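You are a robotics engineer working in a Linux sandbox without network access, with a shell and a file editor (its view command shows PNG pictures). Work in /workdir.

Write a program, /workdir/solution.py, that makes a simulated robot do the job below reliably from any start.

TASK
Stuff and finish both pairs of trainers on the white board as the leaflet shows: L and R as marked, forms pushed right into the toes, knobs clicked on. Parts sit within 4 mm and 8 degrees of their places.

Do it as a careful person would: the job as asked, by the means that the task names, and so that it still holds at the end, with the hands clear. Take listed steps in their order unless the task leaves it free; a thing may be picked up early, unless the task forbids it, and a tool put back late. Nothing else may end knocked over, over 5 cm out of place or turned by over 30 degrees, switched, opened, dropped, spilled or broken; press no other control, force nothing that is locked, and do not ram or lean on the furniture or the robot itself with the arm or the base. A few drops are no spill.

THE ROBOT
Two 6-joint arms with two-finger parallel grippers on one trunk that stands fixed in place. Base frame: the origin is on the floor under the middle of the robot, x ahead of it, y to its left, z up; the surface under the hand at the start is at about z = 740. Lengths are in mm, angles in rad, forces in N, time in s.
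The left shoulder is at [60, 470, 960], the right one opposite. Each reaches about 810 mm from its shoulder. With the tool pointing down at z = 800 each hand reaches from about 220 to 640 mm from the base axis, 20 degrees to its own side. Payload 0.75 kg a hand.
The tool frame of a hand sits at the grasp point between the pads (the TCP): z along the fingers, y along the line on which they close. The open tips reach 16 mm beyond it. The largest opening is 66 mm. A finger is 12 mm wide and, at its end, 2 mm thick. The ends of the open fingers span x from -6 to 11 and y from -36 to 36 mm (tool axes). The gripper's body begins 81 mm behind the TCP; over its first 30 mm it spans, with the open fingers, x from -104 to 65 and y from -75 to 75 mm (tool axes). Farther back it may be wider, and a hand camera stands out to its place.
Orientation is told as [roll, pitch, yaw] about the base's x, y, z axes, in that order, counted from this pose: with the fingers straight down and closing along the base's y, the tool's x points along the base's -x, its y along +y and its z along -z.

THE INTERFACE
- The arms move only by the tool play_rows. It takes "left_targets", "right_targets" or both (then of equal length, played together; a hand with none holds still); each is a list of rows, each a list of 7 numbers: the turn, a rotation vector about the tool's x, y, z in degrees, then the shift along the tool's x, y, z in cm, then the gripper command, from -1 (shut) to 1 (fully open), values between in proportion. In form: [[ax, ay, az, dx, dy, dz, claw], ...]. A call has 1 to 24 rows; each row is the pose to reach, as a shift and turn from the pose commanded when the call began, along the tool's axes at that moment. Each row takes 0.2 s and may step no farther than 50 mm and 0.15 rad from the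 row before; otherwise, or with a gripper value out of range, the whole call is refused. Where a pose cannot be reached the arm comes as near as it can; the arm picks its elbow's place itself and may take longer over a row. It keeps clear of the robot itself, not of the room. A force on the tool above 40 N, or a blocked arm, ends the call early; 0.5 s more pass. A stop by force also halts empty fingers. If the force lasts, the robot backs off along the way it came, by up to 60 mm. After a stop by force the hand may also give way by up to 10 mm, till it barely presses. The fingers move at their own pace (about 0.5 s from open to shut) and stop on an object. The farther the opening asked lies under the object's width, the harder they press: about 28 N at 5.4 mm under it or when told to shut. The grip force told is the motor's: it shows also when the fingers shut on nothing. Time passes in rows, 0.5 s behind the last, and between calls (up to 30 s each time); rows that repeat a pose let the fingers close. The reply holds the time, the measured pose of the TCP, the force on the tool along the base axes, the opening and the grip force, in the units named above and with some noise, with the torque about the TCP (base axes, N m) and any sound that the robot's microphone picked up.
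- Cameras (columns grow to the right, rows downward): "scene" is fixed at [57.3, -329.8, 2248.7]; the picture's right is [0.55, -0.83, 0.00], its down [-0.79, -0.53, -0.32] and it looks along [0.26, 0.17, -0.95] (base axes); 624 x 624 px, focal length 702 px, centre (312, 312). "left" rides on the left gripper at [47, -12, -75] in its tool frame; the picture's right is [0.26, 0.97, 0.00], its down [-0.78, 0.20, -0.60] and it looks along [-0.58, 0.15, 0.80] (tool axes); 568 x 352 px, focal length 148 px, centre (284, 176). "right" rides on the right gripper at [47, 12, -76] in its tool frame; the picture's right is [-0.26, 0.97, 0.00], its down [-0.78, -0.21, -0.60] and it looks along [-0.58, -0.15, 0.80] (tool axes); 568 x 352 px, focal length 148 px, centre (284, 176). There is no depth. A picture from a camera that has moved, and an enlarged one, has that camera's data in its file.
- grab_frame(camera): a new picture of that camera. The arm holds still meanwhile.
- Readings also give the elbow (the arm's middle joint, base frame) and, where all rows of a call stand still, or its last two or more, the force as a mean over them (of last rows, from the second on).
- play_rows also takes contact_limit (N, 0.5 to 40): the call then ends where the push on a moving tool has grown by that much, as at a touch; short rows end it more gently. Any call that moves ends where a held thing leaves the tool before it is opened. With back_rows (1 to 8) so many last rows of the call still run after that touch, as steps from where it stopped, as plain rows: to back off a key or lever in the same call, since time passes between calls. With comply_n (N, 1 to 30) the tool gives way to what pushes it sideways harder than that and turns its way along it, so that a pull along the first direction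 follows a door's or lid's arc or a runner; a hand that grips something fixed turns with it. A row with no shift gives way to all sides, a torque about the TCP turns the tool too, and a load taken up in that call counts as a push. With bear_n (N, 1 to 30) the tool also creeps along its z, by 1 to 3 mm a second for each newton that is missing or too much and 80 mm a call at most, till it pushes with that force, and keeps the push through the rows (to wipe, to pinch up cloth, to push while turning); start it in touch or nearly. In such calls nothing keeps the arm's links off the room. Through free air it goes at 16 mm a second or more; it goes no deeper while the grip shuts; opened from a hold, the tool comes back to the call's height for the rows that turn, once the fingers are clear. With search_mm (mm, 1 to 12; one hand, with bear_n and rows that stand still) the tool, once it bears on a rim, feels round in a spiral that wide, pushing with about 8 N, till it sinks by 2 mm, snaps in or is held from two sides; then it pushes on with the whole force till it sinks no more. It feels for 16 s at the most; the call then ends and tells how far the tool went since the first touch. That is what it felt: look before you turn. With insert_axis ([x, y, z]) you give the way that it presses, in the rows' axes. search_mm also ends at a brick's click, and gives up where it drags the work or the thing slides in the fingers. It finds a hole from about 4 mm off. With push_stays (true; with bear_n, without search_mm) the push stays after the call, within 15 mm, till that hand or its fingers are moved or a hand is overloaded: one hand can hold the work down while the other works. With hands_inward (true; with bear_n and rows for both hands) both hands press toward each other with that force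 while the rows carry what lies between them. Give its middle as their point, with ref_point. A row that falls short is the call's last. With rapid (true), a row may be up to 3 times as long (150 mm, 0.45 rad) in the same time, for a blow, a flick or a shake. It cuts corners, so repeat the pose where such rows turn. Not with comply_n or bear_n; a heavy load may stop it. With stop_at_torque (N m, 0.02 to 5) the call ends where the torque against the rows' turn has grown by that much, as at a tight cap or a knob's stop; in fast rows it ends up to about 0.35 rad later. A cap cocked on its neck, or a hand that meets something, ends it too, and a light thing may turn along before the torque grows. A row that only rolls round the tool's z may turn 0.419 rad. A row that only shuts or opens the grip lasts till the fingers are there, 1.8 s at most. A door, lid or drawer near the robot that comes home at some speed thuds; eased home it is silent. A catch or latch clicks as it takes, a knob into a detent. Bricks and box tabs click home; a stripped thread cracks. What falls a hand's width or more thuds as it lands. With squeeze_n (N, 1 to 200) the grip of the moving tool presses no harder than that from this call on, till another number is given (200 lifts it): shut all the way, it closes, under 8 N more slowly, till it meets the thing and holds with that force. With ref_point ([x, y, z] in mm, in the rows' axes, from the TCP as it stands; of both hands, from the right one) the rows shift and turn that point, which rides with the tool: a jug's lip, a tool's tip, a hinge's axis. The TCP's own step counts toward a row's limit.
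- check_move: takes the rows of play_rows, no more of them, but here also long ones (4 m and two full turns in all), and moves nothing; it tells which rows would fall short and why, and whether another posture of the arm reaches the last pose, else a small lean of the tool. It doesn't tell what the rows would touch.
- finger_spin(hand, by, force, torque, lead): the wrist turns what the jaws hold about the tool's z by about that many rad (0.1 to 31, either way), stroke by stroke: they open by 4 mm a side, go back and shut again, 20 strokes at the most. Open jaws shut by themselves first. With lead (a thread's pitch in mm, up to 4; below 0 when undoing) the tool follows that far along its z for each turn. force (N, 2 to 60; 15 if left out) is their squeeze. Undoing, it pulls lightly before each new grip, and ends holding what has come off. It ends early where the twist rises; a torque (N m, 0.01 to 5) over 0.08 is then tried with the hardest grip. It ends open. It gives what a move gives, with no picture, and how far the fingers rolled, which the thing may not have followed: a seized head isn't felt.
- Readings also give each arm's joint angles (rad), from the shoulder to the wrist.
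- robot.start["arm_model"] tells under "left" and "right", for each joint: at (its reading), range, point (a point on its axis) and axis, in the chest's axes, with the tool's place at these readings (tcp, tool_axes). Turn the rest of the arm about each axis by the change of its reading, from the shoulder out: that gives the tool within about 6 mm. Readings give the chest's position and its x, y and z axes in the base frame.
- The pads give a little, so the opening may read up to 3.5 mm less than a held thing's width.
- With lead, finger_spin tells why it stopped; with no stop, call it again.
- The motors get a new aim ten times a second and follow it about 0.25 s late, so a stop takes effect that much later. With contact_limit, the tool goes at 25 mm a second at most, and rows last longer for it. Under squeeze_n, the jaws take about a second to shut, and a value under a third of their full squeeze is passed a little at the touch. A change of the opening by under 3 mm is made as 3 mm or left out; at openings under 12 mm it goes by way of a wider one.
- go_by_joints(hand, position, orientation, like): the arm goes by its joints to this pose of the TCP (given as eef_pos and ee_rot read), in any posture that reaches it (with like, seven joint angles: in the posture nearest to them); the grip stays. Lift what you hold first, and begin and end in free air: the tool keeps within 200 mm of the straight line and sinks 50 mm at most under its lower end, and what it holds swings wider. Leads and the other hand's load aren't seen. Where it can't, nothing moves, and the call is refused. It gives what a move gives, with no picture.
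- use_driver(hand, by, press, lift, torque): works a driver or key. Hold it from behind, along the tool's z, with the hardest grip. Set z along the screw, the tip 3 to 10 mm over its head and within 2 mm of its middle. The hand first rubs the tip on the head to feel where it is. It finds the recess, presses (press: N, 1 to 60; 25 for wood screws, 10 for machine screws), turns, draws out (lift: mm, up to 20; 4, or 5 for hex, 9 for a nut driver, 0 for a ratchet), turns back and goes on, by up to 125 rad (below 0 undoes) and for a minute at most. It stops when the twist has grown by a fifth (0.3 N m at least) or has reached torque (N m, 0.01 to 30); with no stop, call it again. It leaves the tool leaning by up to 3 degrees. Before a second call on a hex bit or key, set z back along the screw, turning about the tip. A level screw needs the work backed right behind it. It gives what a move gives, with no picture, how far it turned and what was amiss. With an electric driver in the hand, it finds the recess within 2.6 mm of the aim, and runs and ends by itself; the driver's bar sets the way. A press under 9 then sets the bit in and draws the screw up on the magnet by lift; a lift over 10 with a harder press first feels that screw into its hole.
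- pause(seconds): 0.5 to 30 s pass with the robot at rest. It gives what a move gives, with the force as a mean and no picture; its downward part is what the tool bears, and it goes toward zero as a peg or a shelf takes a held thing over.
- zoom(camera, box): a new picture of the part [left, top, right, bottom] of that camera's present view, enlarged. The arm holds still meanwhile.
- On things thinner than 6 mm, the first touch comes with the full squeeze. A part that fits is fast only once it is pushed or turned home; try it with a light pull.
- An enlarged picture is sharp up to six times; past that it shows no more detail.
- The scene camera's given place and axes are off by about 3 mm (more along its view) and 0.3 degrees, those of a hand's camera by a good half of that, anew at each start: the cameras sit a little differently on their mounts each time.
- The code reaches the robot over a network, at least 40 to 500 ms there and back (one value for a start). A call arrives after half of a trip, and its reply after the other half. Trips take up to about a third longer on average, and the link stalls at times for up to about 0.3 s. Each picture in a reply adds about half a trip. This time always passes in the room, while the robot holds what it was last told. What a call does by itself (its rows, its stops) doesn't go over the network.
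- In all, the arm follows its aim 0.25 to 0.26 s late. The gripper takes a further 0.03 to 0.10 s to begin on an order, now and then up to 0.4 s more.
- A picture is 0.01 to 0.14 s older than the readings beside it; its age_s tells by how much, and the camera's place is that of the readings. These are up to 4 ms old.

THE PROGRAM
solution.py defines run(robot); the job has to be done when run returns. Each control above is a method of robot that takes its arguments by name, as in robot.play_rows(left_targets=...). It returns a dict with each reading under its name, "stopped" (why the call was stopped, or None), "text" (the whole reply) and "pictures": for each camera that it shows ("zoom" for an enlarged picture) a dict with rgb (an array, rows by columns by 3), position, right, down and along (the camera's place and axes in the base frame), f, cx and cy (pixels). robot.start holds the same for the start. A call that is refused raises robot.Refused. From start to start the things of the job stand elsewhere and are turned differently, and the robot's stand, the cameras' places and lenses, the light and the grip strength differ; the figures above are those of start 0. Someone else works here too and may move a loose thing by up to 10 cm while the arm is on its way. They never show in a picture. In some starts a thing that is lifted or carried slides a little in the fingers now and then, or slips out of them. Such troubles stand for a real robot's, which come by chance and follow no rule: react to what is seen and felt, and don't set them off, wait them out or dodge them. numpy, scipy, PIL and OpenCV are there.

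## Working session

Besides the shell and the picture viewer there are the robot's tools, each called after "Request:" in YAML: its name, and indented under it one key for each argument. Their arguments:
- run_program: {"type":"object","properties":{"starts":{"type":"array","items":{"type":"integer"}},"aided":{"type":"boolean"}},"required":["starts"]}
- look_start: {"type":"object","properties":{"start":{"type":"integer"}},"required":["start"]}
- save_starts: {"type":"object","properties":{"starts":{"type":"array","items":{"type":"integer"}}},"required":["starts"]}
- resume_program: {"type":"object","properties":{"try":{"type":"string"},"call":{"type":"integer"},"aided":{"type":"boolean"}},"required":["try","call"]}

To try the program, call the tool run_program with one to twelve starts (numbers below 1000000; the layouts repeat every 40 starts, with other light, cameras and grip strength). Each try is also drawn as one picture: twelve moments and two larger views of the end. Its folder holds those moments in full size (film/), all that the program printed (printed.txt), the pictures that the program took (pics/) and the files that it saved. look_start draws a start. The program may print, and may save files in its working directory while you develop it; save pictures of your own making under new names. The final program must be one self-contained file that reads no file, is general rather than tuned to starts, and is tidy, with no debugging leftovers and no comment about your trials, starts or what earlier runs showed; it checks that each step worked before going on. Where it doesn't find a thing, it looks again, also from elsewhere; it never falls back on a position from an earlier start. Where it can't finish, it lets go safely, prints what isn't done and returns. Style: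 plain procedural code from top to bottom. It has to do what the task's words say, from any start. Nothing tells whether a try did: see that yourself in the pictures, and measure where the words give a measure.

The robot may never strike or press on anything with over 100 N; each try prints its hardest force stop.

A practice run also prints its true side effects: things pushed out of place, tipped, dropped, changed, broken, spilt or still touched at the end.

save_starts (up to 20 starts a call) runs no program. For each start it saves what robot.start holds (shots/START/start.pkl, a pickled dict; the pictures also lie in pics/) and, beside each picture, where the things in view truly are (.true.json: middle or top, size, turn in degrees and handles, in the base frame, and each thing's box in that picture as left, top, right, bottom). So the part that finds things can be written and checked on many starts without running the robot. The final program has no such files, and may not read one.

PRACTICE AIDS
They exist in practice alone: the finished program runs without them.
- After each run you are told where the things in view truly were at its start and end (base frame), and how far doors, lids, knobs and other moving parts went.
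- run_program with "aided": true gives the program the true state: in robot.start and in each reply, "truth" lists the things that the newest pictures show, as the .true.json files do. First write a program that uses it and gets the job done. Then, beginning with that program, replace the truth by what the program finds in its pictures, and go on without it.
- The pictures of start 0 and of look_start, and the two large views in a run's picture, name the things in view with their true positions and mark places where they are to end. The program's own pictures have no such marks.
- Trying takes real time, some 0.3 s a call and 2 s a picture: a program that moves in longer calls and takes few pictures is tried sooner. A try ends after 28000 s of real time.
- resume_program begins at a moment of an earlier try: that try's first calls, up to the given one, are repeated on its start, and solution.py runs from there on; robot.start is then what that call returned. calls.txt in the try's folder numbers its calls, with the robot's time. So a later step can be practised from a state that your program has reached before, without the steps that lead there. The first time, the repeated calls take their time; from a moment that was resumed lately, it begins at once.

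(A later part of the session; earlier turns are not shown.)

```bash
cd /workdir && cat src/6_plan.py src/7_go.py
```

```text
# ---------------------------------------------------------------- grips
# A grip is the hand's pose in the frame of the thing.

HOVER = 55.0


def pinch(x, z, toward, lean):
    """Fingers closing level about an upright axis at x, with their lowest corner at height z."""
    s = np.sin(lean)
    return flat(x, 0, toward, z) @ shift(10 * s, 0, 5 * abs(s)) @ tool((0, 0, 0), 0.0, lean) @ inv(TIP)


def grip_set(poses, costs, widths, opening, parting=None, finishing=None):
    """Grips with their costs, the widths that the fingers may read, and their opening before and after.

    Only the first few (finishing) can bring the thing to its goal.
    """
    return SimpleNamespace(poses=poses, costs=costs, widths=widths, opening=opening, parting=parting or opening,
                           finishing=finishing or len(poses))


def grips_of(thing):
    if thing.kind == "form":
        lean, roll = grid((40, 47, 54), (0, 180)).T
        from_behind = tool((6.5, 0, 8), 0.0, lean * DEG, roll * DEG) @ inv(TIP)
        upright = pinch(4, 4, *grid((0, 180), (0, 20)).T * DEG)
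        costs = np.r_[(lean - 40) / 14 + roll / 180, np.full(len(upright), 0.2)]
        return grip_set(np.r_[from_behind, upright], costs, (49, 59), 66, finishing=len(from_behind))
    if thing.kind == "card":
        face, lean, skew = grid((0, 180), (25, 35, 44, 50, 55, 60), (0, -4, 4, -8, 8, -13, 13, -18, 18)).T * DEG
        poses = pose(rz(face) @ ry(-lean) @ rx(skew) @ DOWN, (0, 0, 70)) @ shift(-2, 0, 25 * abs(np.sin(skew)) - 12)
        return grip_set(poses, (lean - 0.7) ** 2 + 15 * skew ** 2, (43, 52), 66)
    toward, lean = grid(np.arange(0, 360, 15), (-35, -20, 0, 12, 24, 30, 35, 40, 46, 54)).T * DEG
    costs = 2 * (lean - 0.2) ** 2
    if thing.kind == "ring":
        return grip_set(pinch(0, 8, toward, lean), costs, (22.5, 28.5), 35, 30)
    if thing.kind == "knob":
        return grip_set(pinch(0, 1.5, toward, lean), costs, (22.5, 28.5), 35)
    if thing.knob:
        return grip_set(pinch(POST[0], KNOB_ON + 1.5, toward, lean), costs, (22.5, 28.5), 35)
    return grip_set(pinch(POST[0], 68, toward, lean), costs, (16, 22.5), 33)


# ---------------------------------------------------------------- places
# A place is the path of a thing's poses from free air to where it is let go, and what using it costs.

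def place(path, cost=0.0):
    return SimpleNamespace(path=np.array(path), cost=cost)


def from_over(T, cost=0.0, height=HOVER):
    return place([shift(z=height) @ T, T], cost)


def bay_pose(bay):
    return S.board @ flat(3.3, BAY_Y[bay], 0.0, BAY_FLOOR)


def form_places(shoe):
    """Nose down into the collar, then forward under the tongue; rolled if the arm needs that to reach."""
    x, z, pitch = np.array([(-68, 125, 45), (-68, 92, 45), (-58, 78, 45), (-45, 72, 40), (-35, 70, 35), (-15, 70, 35)]).T
    return [place(shoe.pose @ shift(x, -14 * roll, z + 12 * abs(roll)) @ pose(rx(roll) @ ry(pitch * DEG)), 8 * abs(roll))
            for roll in np.array([0, -7, 7]) * DEG]


def knob_places(shoe):
    return [from_over(shoe.pose @ flat(POST[0], 0, yaw, KNOB_ON), height=30) for yaw in np.arange(24) * np.pi / 12]


def ring_places(colour):
    """Down the peg, or only part of the way where the hand has no room."""
    return [from_over(S.board @ flat(*PEGS[colour], yaw, z), (z - 18) / 10, 54 - z)
            for z, yaw in grid((18, 26, 31), np.arange(24) * np.pi / 12)]


def card_places():
    """Into the slot; where the arm falls short of that, tipped so that one corner goes in first."""
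    places = []
    for face, side, tip, back in grid((0, 180), (-1, 1), (0, 7, 13, 18, 21, 24, 27), (0, 2, 3.5)):
        depth = 6 if tip or back else 12
        turn = rz(side * back * DEG * (tip > 10)) @ rx(side * tip * DEG) @ ry(-back * DEG)
        T = S.board @ shift(SLOT, -24.5 * side, SLOT_TOP - depth) @ pose(turn) @ shift(y=25 * side - 0.5 * side * (tip == 0))
        places.append(from_over(T @ pose(rz(face * DEG)), (tip / 13) ** 3 + 0.4 * back, depth + 14))
    return places


def resting_places(thing, room, goal):
    """Free places where a thing can be set down to be taken anew, none of them its goal."""
    if thing.kind == "card":
        return []
    turns = np.arange(0, 360, 30) if thing.kind in ("shoe", "form") else [0]
    spots = [(*spot, 0) for spot in grid((-203, -185, -167, -130, -90, -45, 10, 65, 120), np.arange(-550, 551, 50), turns)]
    if thing.kind == "shoe":
        spots += list(grid([3.3], BAY_Y, (0, 180), [BAY_FLOOR]))
        spots += list(grid((-35, 0, 35), BAY_Y, (60, 90, 120, -60, -90, -120), [BOARD_TOP]))
    x, y, yaw, z = np.array(spots).T
    on_board = flat(x, y, yaw * DEG, z)
    poses, points = S.board @ on_board, SOLID[thing.kind][::11]
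    footprint = apply_each(on_board, points)
    free = room[cells_of(apply_each(poses, points))][..., 4].max(1) < TABLE + 1 + BOARD_TOP * (z > 0)
    free &= (footprint[..., 0].min(1) > -232) & (abs(footprint[..., 1]).max(1) < 590)
    free &= (apart(poses, goal) > 20) | (abs(wrap(heading(poses) - heading(goal))) > 0.5)
    return [from_over(T, apart(T, thing.pose) / 600 + 0.5 * (T[2, 3] > TABLE + 12)) for T in poses[free]]


# ---------------------------------------------------------------- planning

REGRIP = 3.0


def strain(hand, paths):
    """What it costs an arm to follow paths (along the first axis): more near its limits, endless beyond them."""
    q = joints_for(hand, paths)
    slack = np.minimum(q - LOW - [0, 0, 0.06, 0, 0.08, 0], HIGH - q - [0.04, 0.008, 0.04, 0.04, 0.04, 0.04]).min(0)
    cost = np.sum([1, 3, 3, 1, 2, 1] * np.clip(1 - slack / [0.1, 0.16, 0.4, 0.2, 0.25, 0.2], 0, 1) ** 2, -1)
    return np.where((slack > 0).all(-1) & (np.ptp(q, axis=0) < 1.2).all(-1), cost, np.inf)


def crowding(gap):
    return np.where(gap < -0.1, np.inf, np.clip(10 - gap, 0, 10) ** 2 / 20 + 8 * (gap < 2.4))


def cheapest_legs(costs, ends):
    """The cheapest way from place 0 to a place with a finite end cost, as its cost and up to four (from, to, hold)."""
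    to_go, steps = ends, []
    for _ in range(4):
        onward = costs + to_go[:, None]
        through = costs + onward.min(0) + REGRIP
        hold, better = through.argmin(1), through.min(1) < to_go
        steps.append((better, hold, onward.argmin(0)[hold]))
        to_go = np.minimum(to_go, through.min(1))
    legs, here = [], 0
    for better, hold, to in steps[::-1]:
        if better[here]:
            legs.append((here, to[here], hold[here]))
            here = to[here]
    return to_go[0], legs


def plan(thing, goals, host=None):
    """The first leg of the best way to get a thing to one of its goals, or None.

    A hold is a hand with a grip. The host is the thing that it goes into, which the fingers may come close to.
    """
    grips, room = grips_of(thing), room_without(thing)
    inner_room = room if host is None else room_without(thing, host)
    hands = np.repeat(list(SIDE), len(grips.costs))
    held, cargo = np.tile(grips.poses, (2, 1, 1)), SOLID[thing.kind][::7]
    places, costs, checked = [], [], set()

    def add(more):
        for spot in more:
            paths = spot.path[:, None] @ grips.poses
            places.append(spot)
            costs.append(np.concatenate([strain(hand, paths) + (grips.costs + spot.cost) / 2 for hand in SIDE]))

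    def check(i):
        checked.add(i)
        around, opening = (inner_room, grips.parting) if 0 < i <= len(goals) else (room, grips.opening)
        for hand in SIDE:
            k = np.flatnonzero(np.isfinite(costs[i]) & (hands == hand))
            gaps = hand_clearance(around, hand, places[i].path[1:, None] @ held[k], opening)
            costs[i][k] += crowding(gaps.min(0))

    def way(a, b, k):
        ends = [joints_for(hands[k], places[i].path[0] @ held[k]) for i in (a, b)]
        return route(hands[k], *ends, room, grips.widths[1], apply(inv(held[k]), cargo), thing.kind == "shoe")

    def best():
        for _ in range(300):
            ends = np.array([spot.cost / 2 if 0 < i <= len(goals) else np.inf for i, spot in enumerate(places)])
            cost, legs = cheapest_legs(np.array(costs), ends)
            fresh = {i for leg in legs for i in leg[:2]} - checked
            for i in fresh:
                check(i)
            if not fresh:
                blocked = [leg for leg in legs if way(*leg) is None]
                if not blocked:
                    return cost, legs
                costs[blocked[0][1]][blocked[0][2]] = np.inf
        return np.inf, []

    add([from_over(thing.pose), *goals])
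    for cost in costs[1:]:
        cost.reshape(2, -1)[:, grips.finishing:] = np.inf
    cost, legs = best()
    if cost > 2 * REGRIP:
        add(resting_places(thing, room, goals[0].path[-1]))
        cost, legs = best()
    if not legs:
        return None
    _, to, k = legs[0]
    return SimpleNamespace(thing=thing, cost=cost, hand=str(hands[k]), grip=held[k], grips=grips, path=places[to].path,
                           origin=thing.pose, last=len(legs) == 1, legs=[(str(hands[k]), k % len(grips.costs), places[b].path[-1]) for a, b, k in legs])


# Paths of the shut fingertips in a shoe: x, y toward the little toe, z and forward lean in degrees.
# A stroke presses on the form and drags it. The push goes in behind it and lifts the tongue as it follows;
# off the middle, it steers the nose away from the big toe's corner.
STROKES = [((-55, 0, 125, lean), (-62, 0, 58, lean), (-62, 0, 41, lean), (-31, 0, 45, lean), (-35, 0, 64, lean + 5),
            (-58, -3, 40, lean), (-50, -3, 36, lean + 3), (-27, -3, 36, 20)) for lean in (10, 1)]
PUSH = ((-44, 0, 90, 20), (-44, 0, 60, 20), (-44, -1, 41, 20), (-27, -3, 39, 20), (-30, 0, 39, 20), (-30, 0, 25, 18),
        (-21.5, 0, 24, 22), (-18, -1, 28, 26), (-14, -3, 33, 30), (-10.5, -3, 38, 34), (-7.5, -2, 42, 37),
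        (-11, 0, 44, 37), (-6.5, 0, 42.5, 38), (-11, 0, 44, 37), (-35, 0, 48, 22))
FORM_HOME, FORM_AHEAD = 46.0, 52.5


def finger_path(side, steps, aside, yaw):
    """The hand's poses in a shoe for a path of the fingertips, leaning aside and turned about the collar."""
    x, y, z, lean = np.array(steps, float).T
    turned = shift(x - 12, y if side == "L" else -y, 56) @ pose(rz(yaw) @ rx(aside)) @ shift(12, 0, (z - 56) / np.cos(aside))
    return turned @ tool((0, 0, 0), 0.0, lean * DEG, np.pi) @ inv(TIP)


def plan_fingers(shoe, choices):
    """The cost, the hand and its poses in the shoe that best follow one of the paths."""
    ways = grid(range(len(choices)), np.arange(-24, 25, 6) * DEG, np.arange(-21, 22, 7) * DEG)
    paths = np.stack([finger_path(shoe.side, choices[int(i)], aside, yaw) for i, aside, yaw in ways], 1)
    room, found = room_without(shoe), []
    for hand in SIDE:
        costs = strain(hand, shoe.pose @ paths) + ways[:, 0] + 20 * ways[:, 1] ** 2 + 15 * ways[:, 2] ** 2
        k = np.flatnonzero(np.isfinite(costs))
        costs[k] += crowding(hand_clearance(room, hand, shoe.pose @ paths[:, k], 0).min(0))
        found.append((costs.min(), hand, paths[:, costs.argmin()], ways[costs.argmin()] / [1, DEG, DEG]))
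    return min(found, key=lambda f: f[0])


def stuffing_cost(shoe, T):
    """What it would cost the arms to stuff a shoe that stood at pose T; endless if the fingers must lean far aside."""
    now, shoe.pose = shoe.pose, T
    fingers = plan_fingers(shoe, STROKES)[0] + plan_fingers(shoe, [PUSH])[0]
    legs = [plan(form, form_places(shoe), shoe) for form in known("form") if fingers < 4]
    shoe.pose = now
    return fingers + min([leg.cost for leg in legs if leg is not None], default=np.inf)


def work_places(shoe):
    """Free places beside the board, the toe against its edge, for a shoe that cannot be stuffed in its bay."""
    x, side = grid((-60, -20, 20, 60), (-1, 1)).T
    poses, body = S.board @ flat(x, 313 * side, -side * np.pi / 2, 0), SOLID["shoe"][::11]
    free = room_without(shoe)[cells_of(apply_each(poses, body[body[:, 0] < 95]))][..., 4].max(1) < TABLE + 1
    return [from_over(T, stuffing_cost(shoe, T)) for T in poses[free]]


# ---------------------------------------------------------------- going about

def park_angles(hand):
    return inverse(hand, tool([130, -720 * SIDE[hand], 1020], -1.3 * SIDE[hand]))


def travel(hand, end):
    """Go to a posture by a clear route. An empty hand keeps above all that might lie on the table."""
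    arm, leg = S.arm[hand], S.arm[hand].leg
    if leg is None:
        path = route(hand, arm.q, end, room_without(floor=100), 66)
    else:
        path = route(hand, arm.q, end, room_without(leg.thing), leg.grips.widths[1],
                     apply(inv(leg.grip), SOLID[leg.thing.kind][::7]), leg.thing.kind == "shoe")
    if path is None:
        raise Trouble("the %s hand has no clear way" % hand)
    follow(hand, path)
    if arm.lost:
        jump(hand, end)


def park(*hands):
    for hand in hands:
        if abs(S.arm[hand].q - park_angles(hand)).max() > 0.1:
            travel(hand, park_angles(hand))


def reach(hand, T, opening=None):
    """Bring a hand to a pose in free air, with the other one out of the way. The fingers widen only there."""
    arm = S.arm[hand]
    park(*SIDE.keys() - {hand})
    if opening is not None:
        arm.claw = min(arm.claw, opening / 33 - 1)
    travel(hand, joints_for(hand, T))
    if opening is not None and arm.claw < opening / 33 - 1:
        set_claw(hand, opening)


def calibrate(hand):
    """Learn the arm's errors by looking at the empty board from several postures."""
    arm, middle = S.arm[hand], apply(S.board, [-30, -40 * SIDE[hand], TOP])
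    way, room = bearing(hand, middle), room_without(floor=100)
    for aside, lean, roll in np.array([(0, 35, 0), (55, 35, -10), (0, 12, 70), (-55, 35, 10), (-35, 45, -50), (30, 45, 70),
                                       (0, 15, -30), (-30, 25, 0), (30, 25, 0), (0, 20, 30), (-70, 25, 0), (70, 25, 0)]) * DEG:
        T = tool(middle, way + aside, lean, roll) @ shift(z=-165 / np.cos(lean) ** 0.7)
        T = shift(*-max(norm(wrist(hand, T)) - 580, 0) * np.array([np.cos(way), np.sin(way), 0])) @ T
        if len(arm.sightings) < 7 and np.isfinite(strain(hand, T[None])) and hand_clearance(room, hand, T, 66) >= 15:
            reach(hand, T)
            view = look(hand, box_corners(S.board, (-130, -205, 0), (130, 205, 20)))
            sight_board(hand, view, (0.14, 0.07, 0.04, 0.03, 0)[min(len(arm.sightings), 4)])
    if len(arm.sightings) < 4:
        raise Trouble("the %s camera does not find the board" % hand)


# ---------------------------------------------------------------- keeping track of things

def all_found():
    return not any(lacking(kind) for kind in ("shoe", "form", "knob", "ring", "card"))


def lose(thing):
    """Give up the known place of a loose thing, and of the stand that it is in."""
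    for stand in known("stand"):
        if thing.kind == "card" and apart(stand.pose, thing.pose) < 12:
            forget(stand)
    if not thing.knob:
        forget(thing)
    S.missed_at = thing.pose[:3, 3]


def go_to_look(poses, costs=0.0):
    """Bring the open hand that gets there best to one of the poses. Gives that hand, or None."""
    room = room_without(floor=100)
    costs = costs + np.array([strain(hand, poses[None]) + crowding(hand_clearance(room, hand, poses, 66) - 5) for hand in SIDE])
    if not np.isfinite(costs.min()):
        return None
    side, k = np.unravel_index(costs.argmin(), costs.shape)
    reach(list(SIDE)[side], poses[k], 66)
    return list(SIDE)[side]


def look_from_above(spot):
    """A view of the table around a spot, or None."""
    hand = go_to_look(flat(*spot[:2], np.arange(24) * np.pi / 12) @ tool((-130, 0, 230), 0.0, -10 * DEG))
    return hand and look(hand, box_corners(flat(*spot[:2]), (-120, -120, 0), (120, 120, 40)))


def survey():
    """Find what is lacking: in the scene camera's view, then from above where that view is hidden or it was missed."""
    park(*SIDE)
    view = look_over_table()
    for thing in [t for t in S.things if t.kind != "stand" and not t.placed]:
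        fit = refine([view], thing, thing.pose)
        if fit.shown > 30 and fit.share < 0.35:
            lose(thing)
    find_loose(view)
    spots = apply(S.board, grid((-170, -30, 90), np.arange(-520, 521, 130), [0]))
    seen = [in_view(view, *pixels(view, spot + block((-60, -60, 5), (60, 60, 5), 15))).mean() for spot in spots]
    far = 0.003 * spots[:, 0] if S.missed_at is None else 0.01 * norm(spots - S.missed_at)
    for spot in spots[np.argsort(seen + far)]:
        view = None if all_found() else look_from_above(spot)
        if view is not None:
            find_loose(view)


def sight(hand, thing, radius=7):
    """Measure a thing anew with the hand's camera. Tells whether it was there."""
    region = box_corners(thing.pose, (-10, -25, 55), (85, 25, 75)) if thing.kind == "shoe" else solid_of(thing)
    view = look(hand, np.vstack([region + 15, region - 15]))
    leg = S.arm[hand].leg
    if leg is not None:
        hide(view, apply(where(hand) @ inv(leg.grip), SOLID[leg.thing.kind] * 1.05))
    return locate(view, thing, radius) or locate(view, thing, 18)


def confirm(hand, thing):
    if not sight(hand, thing):
        lose(thing)
        raise Trouble("the %s is not where it was" % name_of(thing))


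# ---------------------------------------------------------------- picking up and setting down

def go_over(leg):
    """Hover over the thing and check where it is."""
    reach(leg.hand, shift(z=HOVER) @ leg.thing.pose @ leg.grip, leg.grips.opening)
    confirm(leg.hand, leg.thing)


def check_hold(leg):
    if not leg.grips.widths[0] < S.arm[leg.hand].width < leg.grips.widths[1]:
        raise Trouble("the %s is not held" % name_of(leg.thing))


def come_down(hand, T):
    glide(hand, shift(z=12) @ T)
    settle(hand, shift(z=12) @ T)
    glide(hand, T, step=5)


def take(leg, lift=HOVER):
    """Grip the thing that the hand hovers over and lift it."""
    hand, thing, arm = leg.hand, leg.thing, S.arm[leg.hand]
    T = thing.pose @ leg.grip
    come_down(hand, T)
    settle(hand, T, 1.5, 2)
    miss = (inv(T) @ where(hand))[:3, 3]
    if norm(miss) > 5:
        raise Trouble("something keeps the hand from the %s" % name_of(thing))
    leg.grip, leg.origin, arm.leg = leg.grip @ shift(miss[0], 0, miss[2]), thing.pose, leg
    set_claw(hand, 0)
    check_hold(leg)
    arm.load = float(thing.kind == "shoe")
    glide(hand, shift(z=min(lift, 20)) @ T, step=6)
    glide(hand, shift(z=lift) @ T)
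    check_hold(leg)


def fetch(leg):
    """Pick the thing up and carry it to the start of its path."""
    take(leg)
    reach(leg.hand, leg.path[0] @ leg.grip)
    check_hold(leg)


def let_go(leg, T, away):
    """Open the fingers on the thing at pose T and withdraw to where it would have the pose away."""
    arm = S.arm[leg.hand]
    set_claw(leg.hand, leg.grips.parting)
    leg.thing.pose, arm.leg, arm.load = T, None, 0.0
    glide(leg.hand, away @ leg.grip, step=9)


def set_down(leg, T):
    come_down(leg.hand, T @ leg.grip)
    S.arm[leg.hand].load = 0.0
    settle(leg.hand, T @ leg.grip, 1.0)
    check_hold(leg)
    let_go(leg, T, shift(z=HOVER) @ T)


def advance(leg):
    """Do one leg. Tells whether the thing now hangs over its goal."""
    if leg is None:
        raise Trouble("no grip and no way are free")
    go_over(leg)
    fetch(leg)
    if not leg.last:
        set_down(leg, leg.path[-1])
    return leg.last


def shift_to(thing, places):
    """Do one leg toward one of the places on the table. Tells whether the thing has been set down there."""
    leg = plan(thing, places) if places else None
    if advance(leg):
        set_down(leg, leg.path[-1])
        confirm(leg.hand, thing)
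    return leg.last


def seek(leg, entry, end):
    """Lower the held thing from before an opening into it, trying around where it snags. Gives the hand's pose there."""
    hand, angle = leg.hand, np.arange(19) * 2.4
    for aside in shift(*(1.5 * np.sqrt(np.arange(19)) * [np.cos(angle), np.sin(angle)])):
        glide(hand, aside @ entry @ leg.grip, step=8)
        settle(hand, aside @ entry @ leg.grip, 0.9)
        T = aside @ end @ leg.grip
        glide(hand, shift(z=-1.5) @ T, step=3)
        check_hold(leg)
        if where(hand)[2, 3] < T[2, 3] + 3:
            return T
    raise Trouble("the %s does not go in" % name_of(leg.thing))


def recover():
    """Put back what is held, clear the hands and look again."""
    for hand, arm in S.arm.items():
        leg = arm.leg
        if leg is not None:
            try:
                check_hold(leg)
                reach(hand, shift(z=HOVER) @ leg.origin @ leg.grip)
                set_down(leg, leg.origin)
            except Trouble:
                arm.leg, arm.load = None, 0.0
                lose(leg.thing)
                set_claw(hand, leg.grips.opening)
    survey()
```

```bash
cd /workdir && cat src/8_job.py; cat exp/f8.py
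```

```text
# ---------------------------------------------------------------- the steps
# Each of them does one round of work and tells whether the step is done.

PAIRS = (("black", "L"), ("black", "R"), ("orange", "L"), ("orange", "R"))


def the(kind, *which):
    if not known(kind, *which):
        raise Trouble("the %s is not to be seen" % " ".join([*which, kind]))
    return known(kind, *which)[0]


def shoe_of(bay):
    return the("shoe", *PAIRS[bay])


def is_near(T, goal, distance, angle):
    return norm((T - goal)[:2, 3]) < distance and abs(wrap(heading(T) - heading(goal))) < angle


def in_the_way(thing, T):
    """The loose things that take up room which the thing needs at pose T."""
    needed = set(zip(*cells_of(apply(T, SOLID[thing.kind]))))
    return [other for other in S.things if other is not thing and not other.placed and other.kind not in ("card", "stand")
            and len(needed.intersection(zip(*cells_of(solid_of(other))))) > 8]


def seat_shoe(bay):
    """Bring a shoe to its bay, look at it there and set it right."""
    shoe, goal = shoe_of(bay), bay_pose(bay)
    for other in in_the_way(shoe, goal):
        spots = resting_places(other, room_without(other), other.pose)
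        shift_to(other, [spot for spot in spots if spot.path[-1][2, 3] == TABLE])
        return False
    leg = plan(shoe, [from_over(goal)])
    if leg is None:
        raise Trouble("no way is free for the %s" % name_of(shoe))
    go_over(leg)
    shoe.placed = is_near(shoe.pose, goal, 2.0, 2.5 * DEG) and sits_level(shoe.pose)
    if shoe.placed:
        return True
    if is_near(shoe.pose, goal, 10, 6 * DEG):
        take(leg, 12)
        set_down(leg, goal)
    else:
        fetch(leg)
        set_down(leg, leg.path[-1])
    return False


def pass_ahead():
    """Move the orange left shoe to its own side now, if the black pair would bar its way."""
    shoe, second, goal = shoe_of(2), shoe_of(1), bay_pose(2)
    now, second.pose = second.pose, bay_pose(1)
    later = plan(shoe, [from_over(goal)])
    second.pose, y = now, (inv(S.board) @ shoe.pose)[1, 3]
    if y < -230 or y > 230 and later is not None and later.cost < 11:
        return True
    spots = [spot for spot in resting_places(shoe, room_without(shoe), goal)
             if is_near(spot.path[-1], S.board @ shift(y=-350), 130, 35 * DEG)]
    return not spots or plan(shoe, spots) is None or shift_to(shoe, spots)


def leg_for(kind, places, bay):
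    """The next leg for a form or knob for a bay, shared out so that the later bays are served well too."""
    the(kind)
    shoes = [shoe_of(i) for i in range(bay, 4)]
    legs = [[plan(thing, places(shoe), shoe) for thing in known(kind)] for shoe in shoes]
    costs = np.array([[40 if leg is None else leg.cost for leg in row] for row in legs], float)
    costs[0] = 1.2 * costs[0] - 1000
    return legs[0][linear_sum_assignment(costs)[1][0]]


def bring_near(bay):
    """Stand the shoe beside the board if it cannot be stuffed in its bay."""
    shoe, _ = shoe_of(bay), the("form")
    if shoe.placed and np.isfinite(stuffing_cost(shoe, shoe.pose)):
        return True
    shoe.placed, spots = False, work_places(shoe)
    return (shift_to(shoe, spots) and sits_level(shoe.pose)
            and any(is_near(shoe.pose, spot.path[-1], 8, 8 * DEG) for spot in spots))


def put_form(bay):
    """Slip a form into the shoe, round end first."""
    shoe, leg = shoe_of(bay), leg_for("form", form_places, bay)
    if not advance(leg):
        return False
    path = leg.path @ leg.grip
    settle(leg.hand, path[0])
    glide(leg.hand, *path[1:], step=5)
    if apart(where(leg.hand), path[-1]) > 8:
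        glide(leg.hand, *path[-2::-1], step=6)
        raise Trouble("the form jams in the %s" % name_of(shoe))
    check_hold(leg)
    forget(leg.thing)
    S.stuffed.add(bay)
    let_go(leg, leg.path[-1], leg.path[0])
    return True


def fingers_into(shoe, choices):
    """Bring shut fingers over the collar; gives the hand and its path in the shoe."""
    cost, hand, path, way = plan_fingers(shoe, choices)
    if not np.isfinite(cost):
        raise Trouble("no hand gets into the %s" % name_of(shoe))
    reach(hand, shoe.pose @ path[0], 0)
    confirm(hand, shoe)
    return hand, path


def fingertip(shoe, T):
    return (inv(shoe.pose) @ T @ TIP)[:3, 3]


def drag_form(bay):
    """Stroke the form forward until the fingers drop in behind it, and push it under the tongue."""
    shoe = shoe_of(bay)
    hand, (outside, over, down, ahead, up, *push) = fingers_into(shoe, STROKES)
    aside = -4 * np.sin(2 * (bearing(hand, shoe.pose[:3, 3]) - heading(shoe.pose)))
    for _ in range(16):
        glide(hand, shoe.pose @ over, step=9)
        glide(hand, shoe.pose @ down, step=4)
        start = fingertip(shoe, where(hand))
        if start[2] < 46:
            glide(hand, *shoe.pose @ push, step=4)
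            glide(hand, shoe.pose @ up, shoe.pose @ outside, step=8)
            return True
        glide(hand, shoe.pose @ shift(y=aside) @ ahead, step=16)
        aside -= np.clip(0.7 * (fingertip(shoe, where(hand)) - start)[1], -2, 2)
        glide(hand, shoe.pose @ up, step=8)
        sight(hand, shoe)
    glide(hand, shoe.pose @ outside)
    raise Trouble("the form does not move in the %s" % name_of(shoe))


def steer(hand, shoe, path):
    """Follow poses in a shoe one by one, working off what the fingers drift aside."""
    aside = 0.0
    for T in path:
        glide(hand, shoe.pose @ shift(y=aside) @ T, step=3)
        aside = np.clip(aside + 0.7 * ((T @ TIP)[1, 3] - fingertip(shoe, where(hand))[1]), -2.5, 2.5)


def look_into(shoe):
    """How deep the form is seen to lie from behind, or None."""
    turn, lean = grid((0, -12, 12), (15, 28)).T * DEG
    hand = go_to_look(shoe.pose @ pose(rz(turn)) @ tool((-60, 0, 120), 0.0, lean), 3 * abs(turn))
    if hand is None or not sight(hand, shoe):
        return None
    return form_depth(look(hand, box_corners(shoe.pose, (-25, -22, 15), (0, 22, 50))), shoe)


def push_form(bay):
    """Push the form right into the toe, and check how deep it got by the fingers and by sight."""
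    shoe = shoe_of(bay)
    hand, path = fingers_into(shoe, [PUSH])
    glide(hand, *shoe.pose @ path[1:3], step=6)
    if fingertip(shoe, where(hand))[2] > 47:
        glide(hand, shoe.pose @ path[0])
        drag_form(bay)
        return False
    glide(hand, shoe.pose @ path[3], step=4)
    sight(hand, shoe)
    glide(hand, *shoe.pose @ path[4:6], step=3)
    if fingertip(shoe, where(hand))[2] < 33:
        path[12] = shift(shoe.deeper) @ path[12]
        steer(hand, shoe, path[6:13])
    deepest = where(hand)
    glide(hand, *shoe.pose @ path[[13, 14, 0]], step=6)
    confirm(hand, shoe)
    felt, seen = fingertip(shoe, deepest)[0] + FORM_AHEAD, look_into(shoe)
    short = FORM_HOME - (felt if seen is None else seen)
    shoe.deeper = np.clip(shoe.deeper + min(short, 2.5), 0, 6)
    return short < 2


def click_knob(bay):
    """Set a knob on the shoe's post and press until it is heard to snap."""
    shoe, leg = shoe_of(bay), leg_for("knob", knob_places, bay)
    if not advance(leg):
        return False
    end = inv(shoe.pose) @ leg.path[-1]
    sight(leg.hand, shoe, 4)
    end = shoe.pose @ end
    S.snapped = False
    T = seek(leg, shift(z=14) @ end, shift(z=1) @ end)
    for beyond in (22, 30, 38, 46):
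        if not S.snapped:
            glide(leg.hand, shift(z=-beyond) @ T, step=4)
    glide(leg.hand, shift(z=1) @ where(leg.hand))
    if not S.snapped:
        glide(leg.hand, leg.path[0] @ leg.grip, step=6)
        raise Trouble("the knob does not click on the %s" % name_of(shoe))
    forget(leg.thing)
    shoe.knob = True
    let_go(leg, end, shift(z=HOVER) @ end)
    return True


def slide_in(thing, places, rim, rest):
    """Bring the ring or the card over its peg or slot, lower it past the rim, let go and look at it."""
    leg = plan(thing, places)
    if not advance(leg):
        return False
    end = leg.path[-1]
    lowest = apply(end, SOLID[thing.kind])[:, 2].min()
    seek(leg, shift(z=TABLE + rim + 4 - lowest) @ end, end)
    rest = rest @ pose(rz(np.pi * (abs(heading(inv(rest) @ end)) > np.pi / 2)))
    let_go(leg, rest, leg.path[0])
    confirm(leg.hand, thing)
    thing.placed = is_near(thing.pose, rest, 4, 8 * DEG)
    return thing.placed


def hang_ring(colour):
    return slide_in(the("ring", colour), ring_places(colour), PEG_TOP, S.board @ shift(*PEGS[colour], BOARD_TOP))


def slot_card():
    return slide_in(the("card"), card_places(), SLOT_TOP, S.board @ shift(SLOT, 0, BOARD_TOP))


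def review(bay):
    """Check from above that a shoe has stayed in its place, and set it right if not."""
    shoe = shoe_of(bay)
    park(*SIDE)
    seen = locate(look("scene", solid_of(shoe)), shoe, 7)
    return seen and is_near(shoe.pose, bay_pose(bay), 2.8, 4 * DEG) or seat_shoe(bay)


def get_ready():
    for hand in SIDE:
        jump(hand, park_angles(hand))
    if not find_board():
        raise Trouble("the board is not to be seen")
    S.room = bare_room()
    for hand in SIDE:
        calibrate(hand)
    survey()
    return True


def list_steps():
    """The job in the leaflet's order: what is to be done, the step and its arguments."""
    names = ["the %s %s trainer" % pair for pair in PAIRS]
    steps = [("finding the board and the parts", get_ready)]
    for bay, name in enumerate(names):
        steps += [("making way", pass_ahead)] * (bay == 1) + [(name + " in its bay", seat_shoe, bay)]
    for bay, name in enumerate(names):
        steps += [("a form in the toe of " + name, step, bay)
                  for step in (bring_near, put_form, drag_form, push_form, seat_shoe)]
    for bay, name in enumerate(names):
        steps += [("a knob on " + name, step, bay) for step in (click_knob, seat_shoe)]
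    steps += [("the %s ring on its peg" % colour, hang_ring, colour) for colour in PEGS]
    steps += [("the card in its slot", slot_card)]
    return steps + [("a last look at " + name, review, bay) for bay, name in enumerate(names)]


def persist(step, *arguments):
    """Repeat a step until it is done, starting afresh after trouble. Tells whether it got done."""
    troubles, muddled = 0, False
    for _ in range(14):
        try:
            if muddled:
                recover()
            muddled = False
            if step(*arguments):
                return True
        except (Trouble, S.robot.Refused) as trouble:
            print("Trouble:", trouble)
            troubles, muddled = troubles + 1, True
            if troubles > 4:
                break
    return False


def run(robot):
    start_arms(robot)
    start_cameras()
    S.things, S.stuffed, S.missed_at, steps = [], set(), None, list_steps()
    while steps and persist(*steps[0][1:]):
        steps.pop(0)
    park(*SIDE)
    print("Not done: " + "; ".join(dict.fromkeys(step[0] for step in steps)) if steps else "All done.")
# card insertion variants with virtual shoes
_grips_of = grips_of; SKEWS = (0, -6, 6, -12, 12, -17, 17, -21, 21)
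def grips_of(thing):
    if thing.kind != 'card': return _grips_of(thing)
    face, lean, skew = grid((0, 180), (25, 32, 36, 40, 44, 48, 52, 56, 60), SKEWS).T * DEG
    poses = pose(rz(face) @ ry(-lean) @ rx(skew) @ DOWN, (0, 0, 72)) @ shift(-2, 0, 25 * abs(np.sin(skew)) - 12)
    return grip_set(poses, (lean - 0.7) ** 2 + 8 * skew ** 2, (43, 52), 66, 55)
def slot_pose(side, tip, back):
    depth = min(12 - 0.4 * tip, 2 + 60 / (back + 1e-3))
    return depth, S.board @ shift(SLOT + depth * np.tan(back * DEG) / 2, -24.5 * side, SLOT_TOP - depth) @ pose(rx(side * tip * DEG) @ ry(-back * DEG)) @ shift(y=(25 - 0.5 * (tip == 0)) * side)
def card_places(tips, backs):
    out = []
    for face, side, tip, back in grid((0, 180), (-1, 1), tips, backs):
        depth, T = slot_pose(side, tip, back)
        out.append(from_over(T @ pose(rz(face * DEG)), (tip / 8) ** 3 + 0.3 * back, depth + 14))
    return out
def tcard():
    t = truths('card'); t = [x for x in t if 'stand' not in x['name']]
    return '%s tilt %d yaw %d' % (apply(inv(S.board), np.array(t[0]['centre']) + OFF).round(1), t[0]['tilt'], t[0]['yaw']) if t else 'unseen'
def cstate(T):
    D = inv(S.board) @ T; z = D[:3, 2]
    return '%s tip %.1f back %.1f yaw %.1f' % (apply(D, [0, 0, 37.5]).round(1), np.arcsin(z[1]) / DEG, -np.arcsin(z[0]) / DEG, (heading(D) / DEG + 90) % 180 - 90)
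def card_look(hand, card, starts, doubt, centre=None):
    view = look(hand, np.vstack([apply(T, grid((-12, 12), (-37, 37), (-10, 87))) for T in starts])); view.starts = starts; view.board = S.board; keep(view, 'card')
    fit = max((align([view], lambda v, T: edges_of(card, v, T), T, doubt, (16, 11, 8, 5, 4, 3), centre) for T in starts), key=lambda f: f.met)
    log('   seen %d/%d' % (fit.met, fit.shown), cstate(fit.pose), '| truth', tcard())
    return fit
def trial():
    start = int(os.getcwd().rsplit('start', 1)[1].split('/')[0]) if 'start' in os.getcwd() else 0
    get_ready(); checkpoint('01'); log('start', start, os.getcwd(), S.board[:2, 3])
    for bay in range(4):
        ghost = new_thing('shoe', bay_pose(bay)); ghost.knob = ghost.placed = True; S.things.append(ghost)
    S.things = [t for t in S.things if t.kind not in ('knob', 'ring')] if False else S.things
    card = the('card')
    V = [(12, 6), (10, 10), (10, 15), (12, 15), (7, 18), (14, 10), (4, 18), (12, 18), (7, 12), (12, 10), (10, 3)]
    for i in range(1 if S.board[0, 3] > 560 else 5):
        tip, back = V[(start + 3 * i) % len(V)] if S.board[0, 3] < 560 else {3: (12, 6), 43: (10, 10), 83: (7, 15), 18: (10, 6), 58: (7, 10)}[start]
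        try:
            if not one(card, tip, back): break
        except Trouble as e:
            log('RESULT trouble', e); break
def one(card, tip, back):
    global SKEWS
    for SKEWS in ((-17, 17, -21, 21), (0, -6, 6, -12, 12)):
        places = card_places([tip], [back]); legs = []
        for side in (-1, 1):
            leg = plan(card, [p for p in places if p.path[-1][1, 2] * side < 0])
            legs += [leg] if leg is not None and SIDE[leg.hand] == side else []
        if legs: break
    leg = min(legs, key=lambda l: l.cost) if legs else None
    if leg is None: return log('no plan')
    hand, end = leg.hand, leg.path[-1]; side = SIDE[hand]
    log('RESULT plan', cstate(end), 'cost %.1f' % leg.cost, 'q', joints_for(hand, end @ leg.grip))
    advance(leg)
    log('   expect', cstate(where(hand) @ inv(leg.grip)))
    fit = card_look(hand, card, [where(hand) @ inv(leg.grip)], [0.05, 0.08, 0.05, 3, 3, 3], where(hand)[:3, 3])
    if fits(fit):
        held = inv(fit.pose) @ where(hand); corner = [0, -25 * side * np.sign(end[1, 1]), 0]
        end = shift(*(apply(end, corner) - apply(end @ leg.grip @ inv(held), corner))) @ end
    lowest = apply(leg.path[-1], SOLID['card'])[:, 2].min()
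    T = seek(leg, shift(z=TABLE + SLOT_TOP + 4 - lowest) @ end, end)
    rest = S.board @ shift(SLOT, 0, BOARD_TOP) @ pose(rz(np.pi * (end[1, 1] < 0)))
    if abs(end[1, 2]) > 0.02:
        a = where(hand); glide(hand, shift(y=-3.5 * side) @ a, step=2); log('   slid', diff(where(hand), a))
        card_look(hand, card, [where(hand) @ inv(leg.grip)], [0.05, 0.08, 0.05, 3, 3, 3], where(hand)[:3, 3])
    end = where(hand) @ inv(leg.grip)
    let_go(leg, end, shift(z=12) @ where(hand) @ shift(z=-25) @ inv(leg.grip))
    fit = card_look(hand, card, [end, between(end, rest, 0.5), rest], [0.1, 0.1, 0.05, 1, 2, 4])
    log('RESULT released', tcard())
    if truths('card') and truths('card')[0]['centre'][2] > 795:
        card.pose = fit.pose
        tow, le, ro = grid(np.arange(15, 50, 5) * side, np.arange(44, 69, 4), np.arange(-60, 61, 15)).T * DEG
        y = apply(inv(S.board) @ fit.pose, [0, 0, 62])[1] - 15 * side
        room = room_without(card)
        for x in np.arange(118, 100, -1):
            P = S.board @ tool((x, y, 86), tow, le, ro) @ inv(TIP); back = apply(inv(S.board) @ fit.pose, [0, 0, 66])[0] - 12 - x
            Q = shift(back, 0, 8) @ P
            c = strain(hand, np.array([Q, P])) + crowding(hand_clearance(room, hand, np.array([Q, P]), 0).min(0) + 2)
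            if np.isfinite(c.min()): break
        k = c.argmin(); log('   push to', x, y, tow[k] / DEG, le[k] / DEG, ro[k] / DEG, c[k])
        glide(hand, shift(z=25) @ Q[k]); set_claw(hand, 0); glide(hand, Q[k]); glide(hand, P[k], step=2)
        log('   tip at', apply(inv(S.board) @ where(hand) @ TIP, [0, 0, 0])); peek(hand, 'pushed'); log('   truth', tcard())
        glide(hand, shift(z=10) @ Q[k], step=6); set_claw(hand, 66)
        card_look(hand, card, [end, between(end, rest, 0.5), rest], [0.1, 0.1, 0.05, 1, 2, 4])
        log('RESULT pushed', tcard())
    card.pose = rest; glide(hand, shift(-20, 0, 60) @ where(hand))
    return truths('card') and 792 <= truths('card')[0]['centre'][2] <= 795 and truths('card')[0]['tilt'] < 8
```

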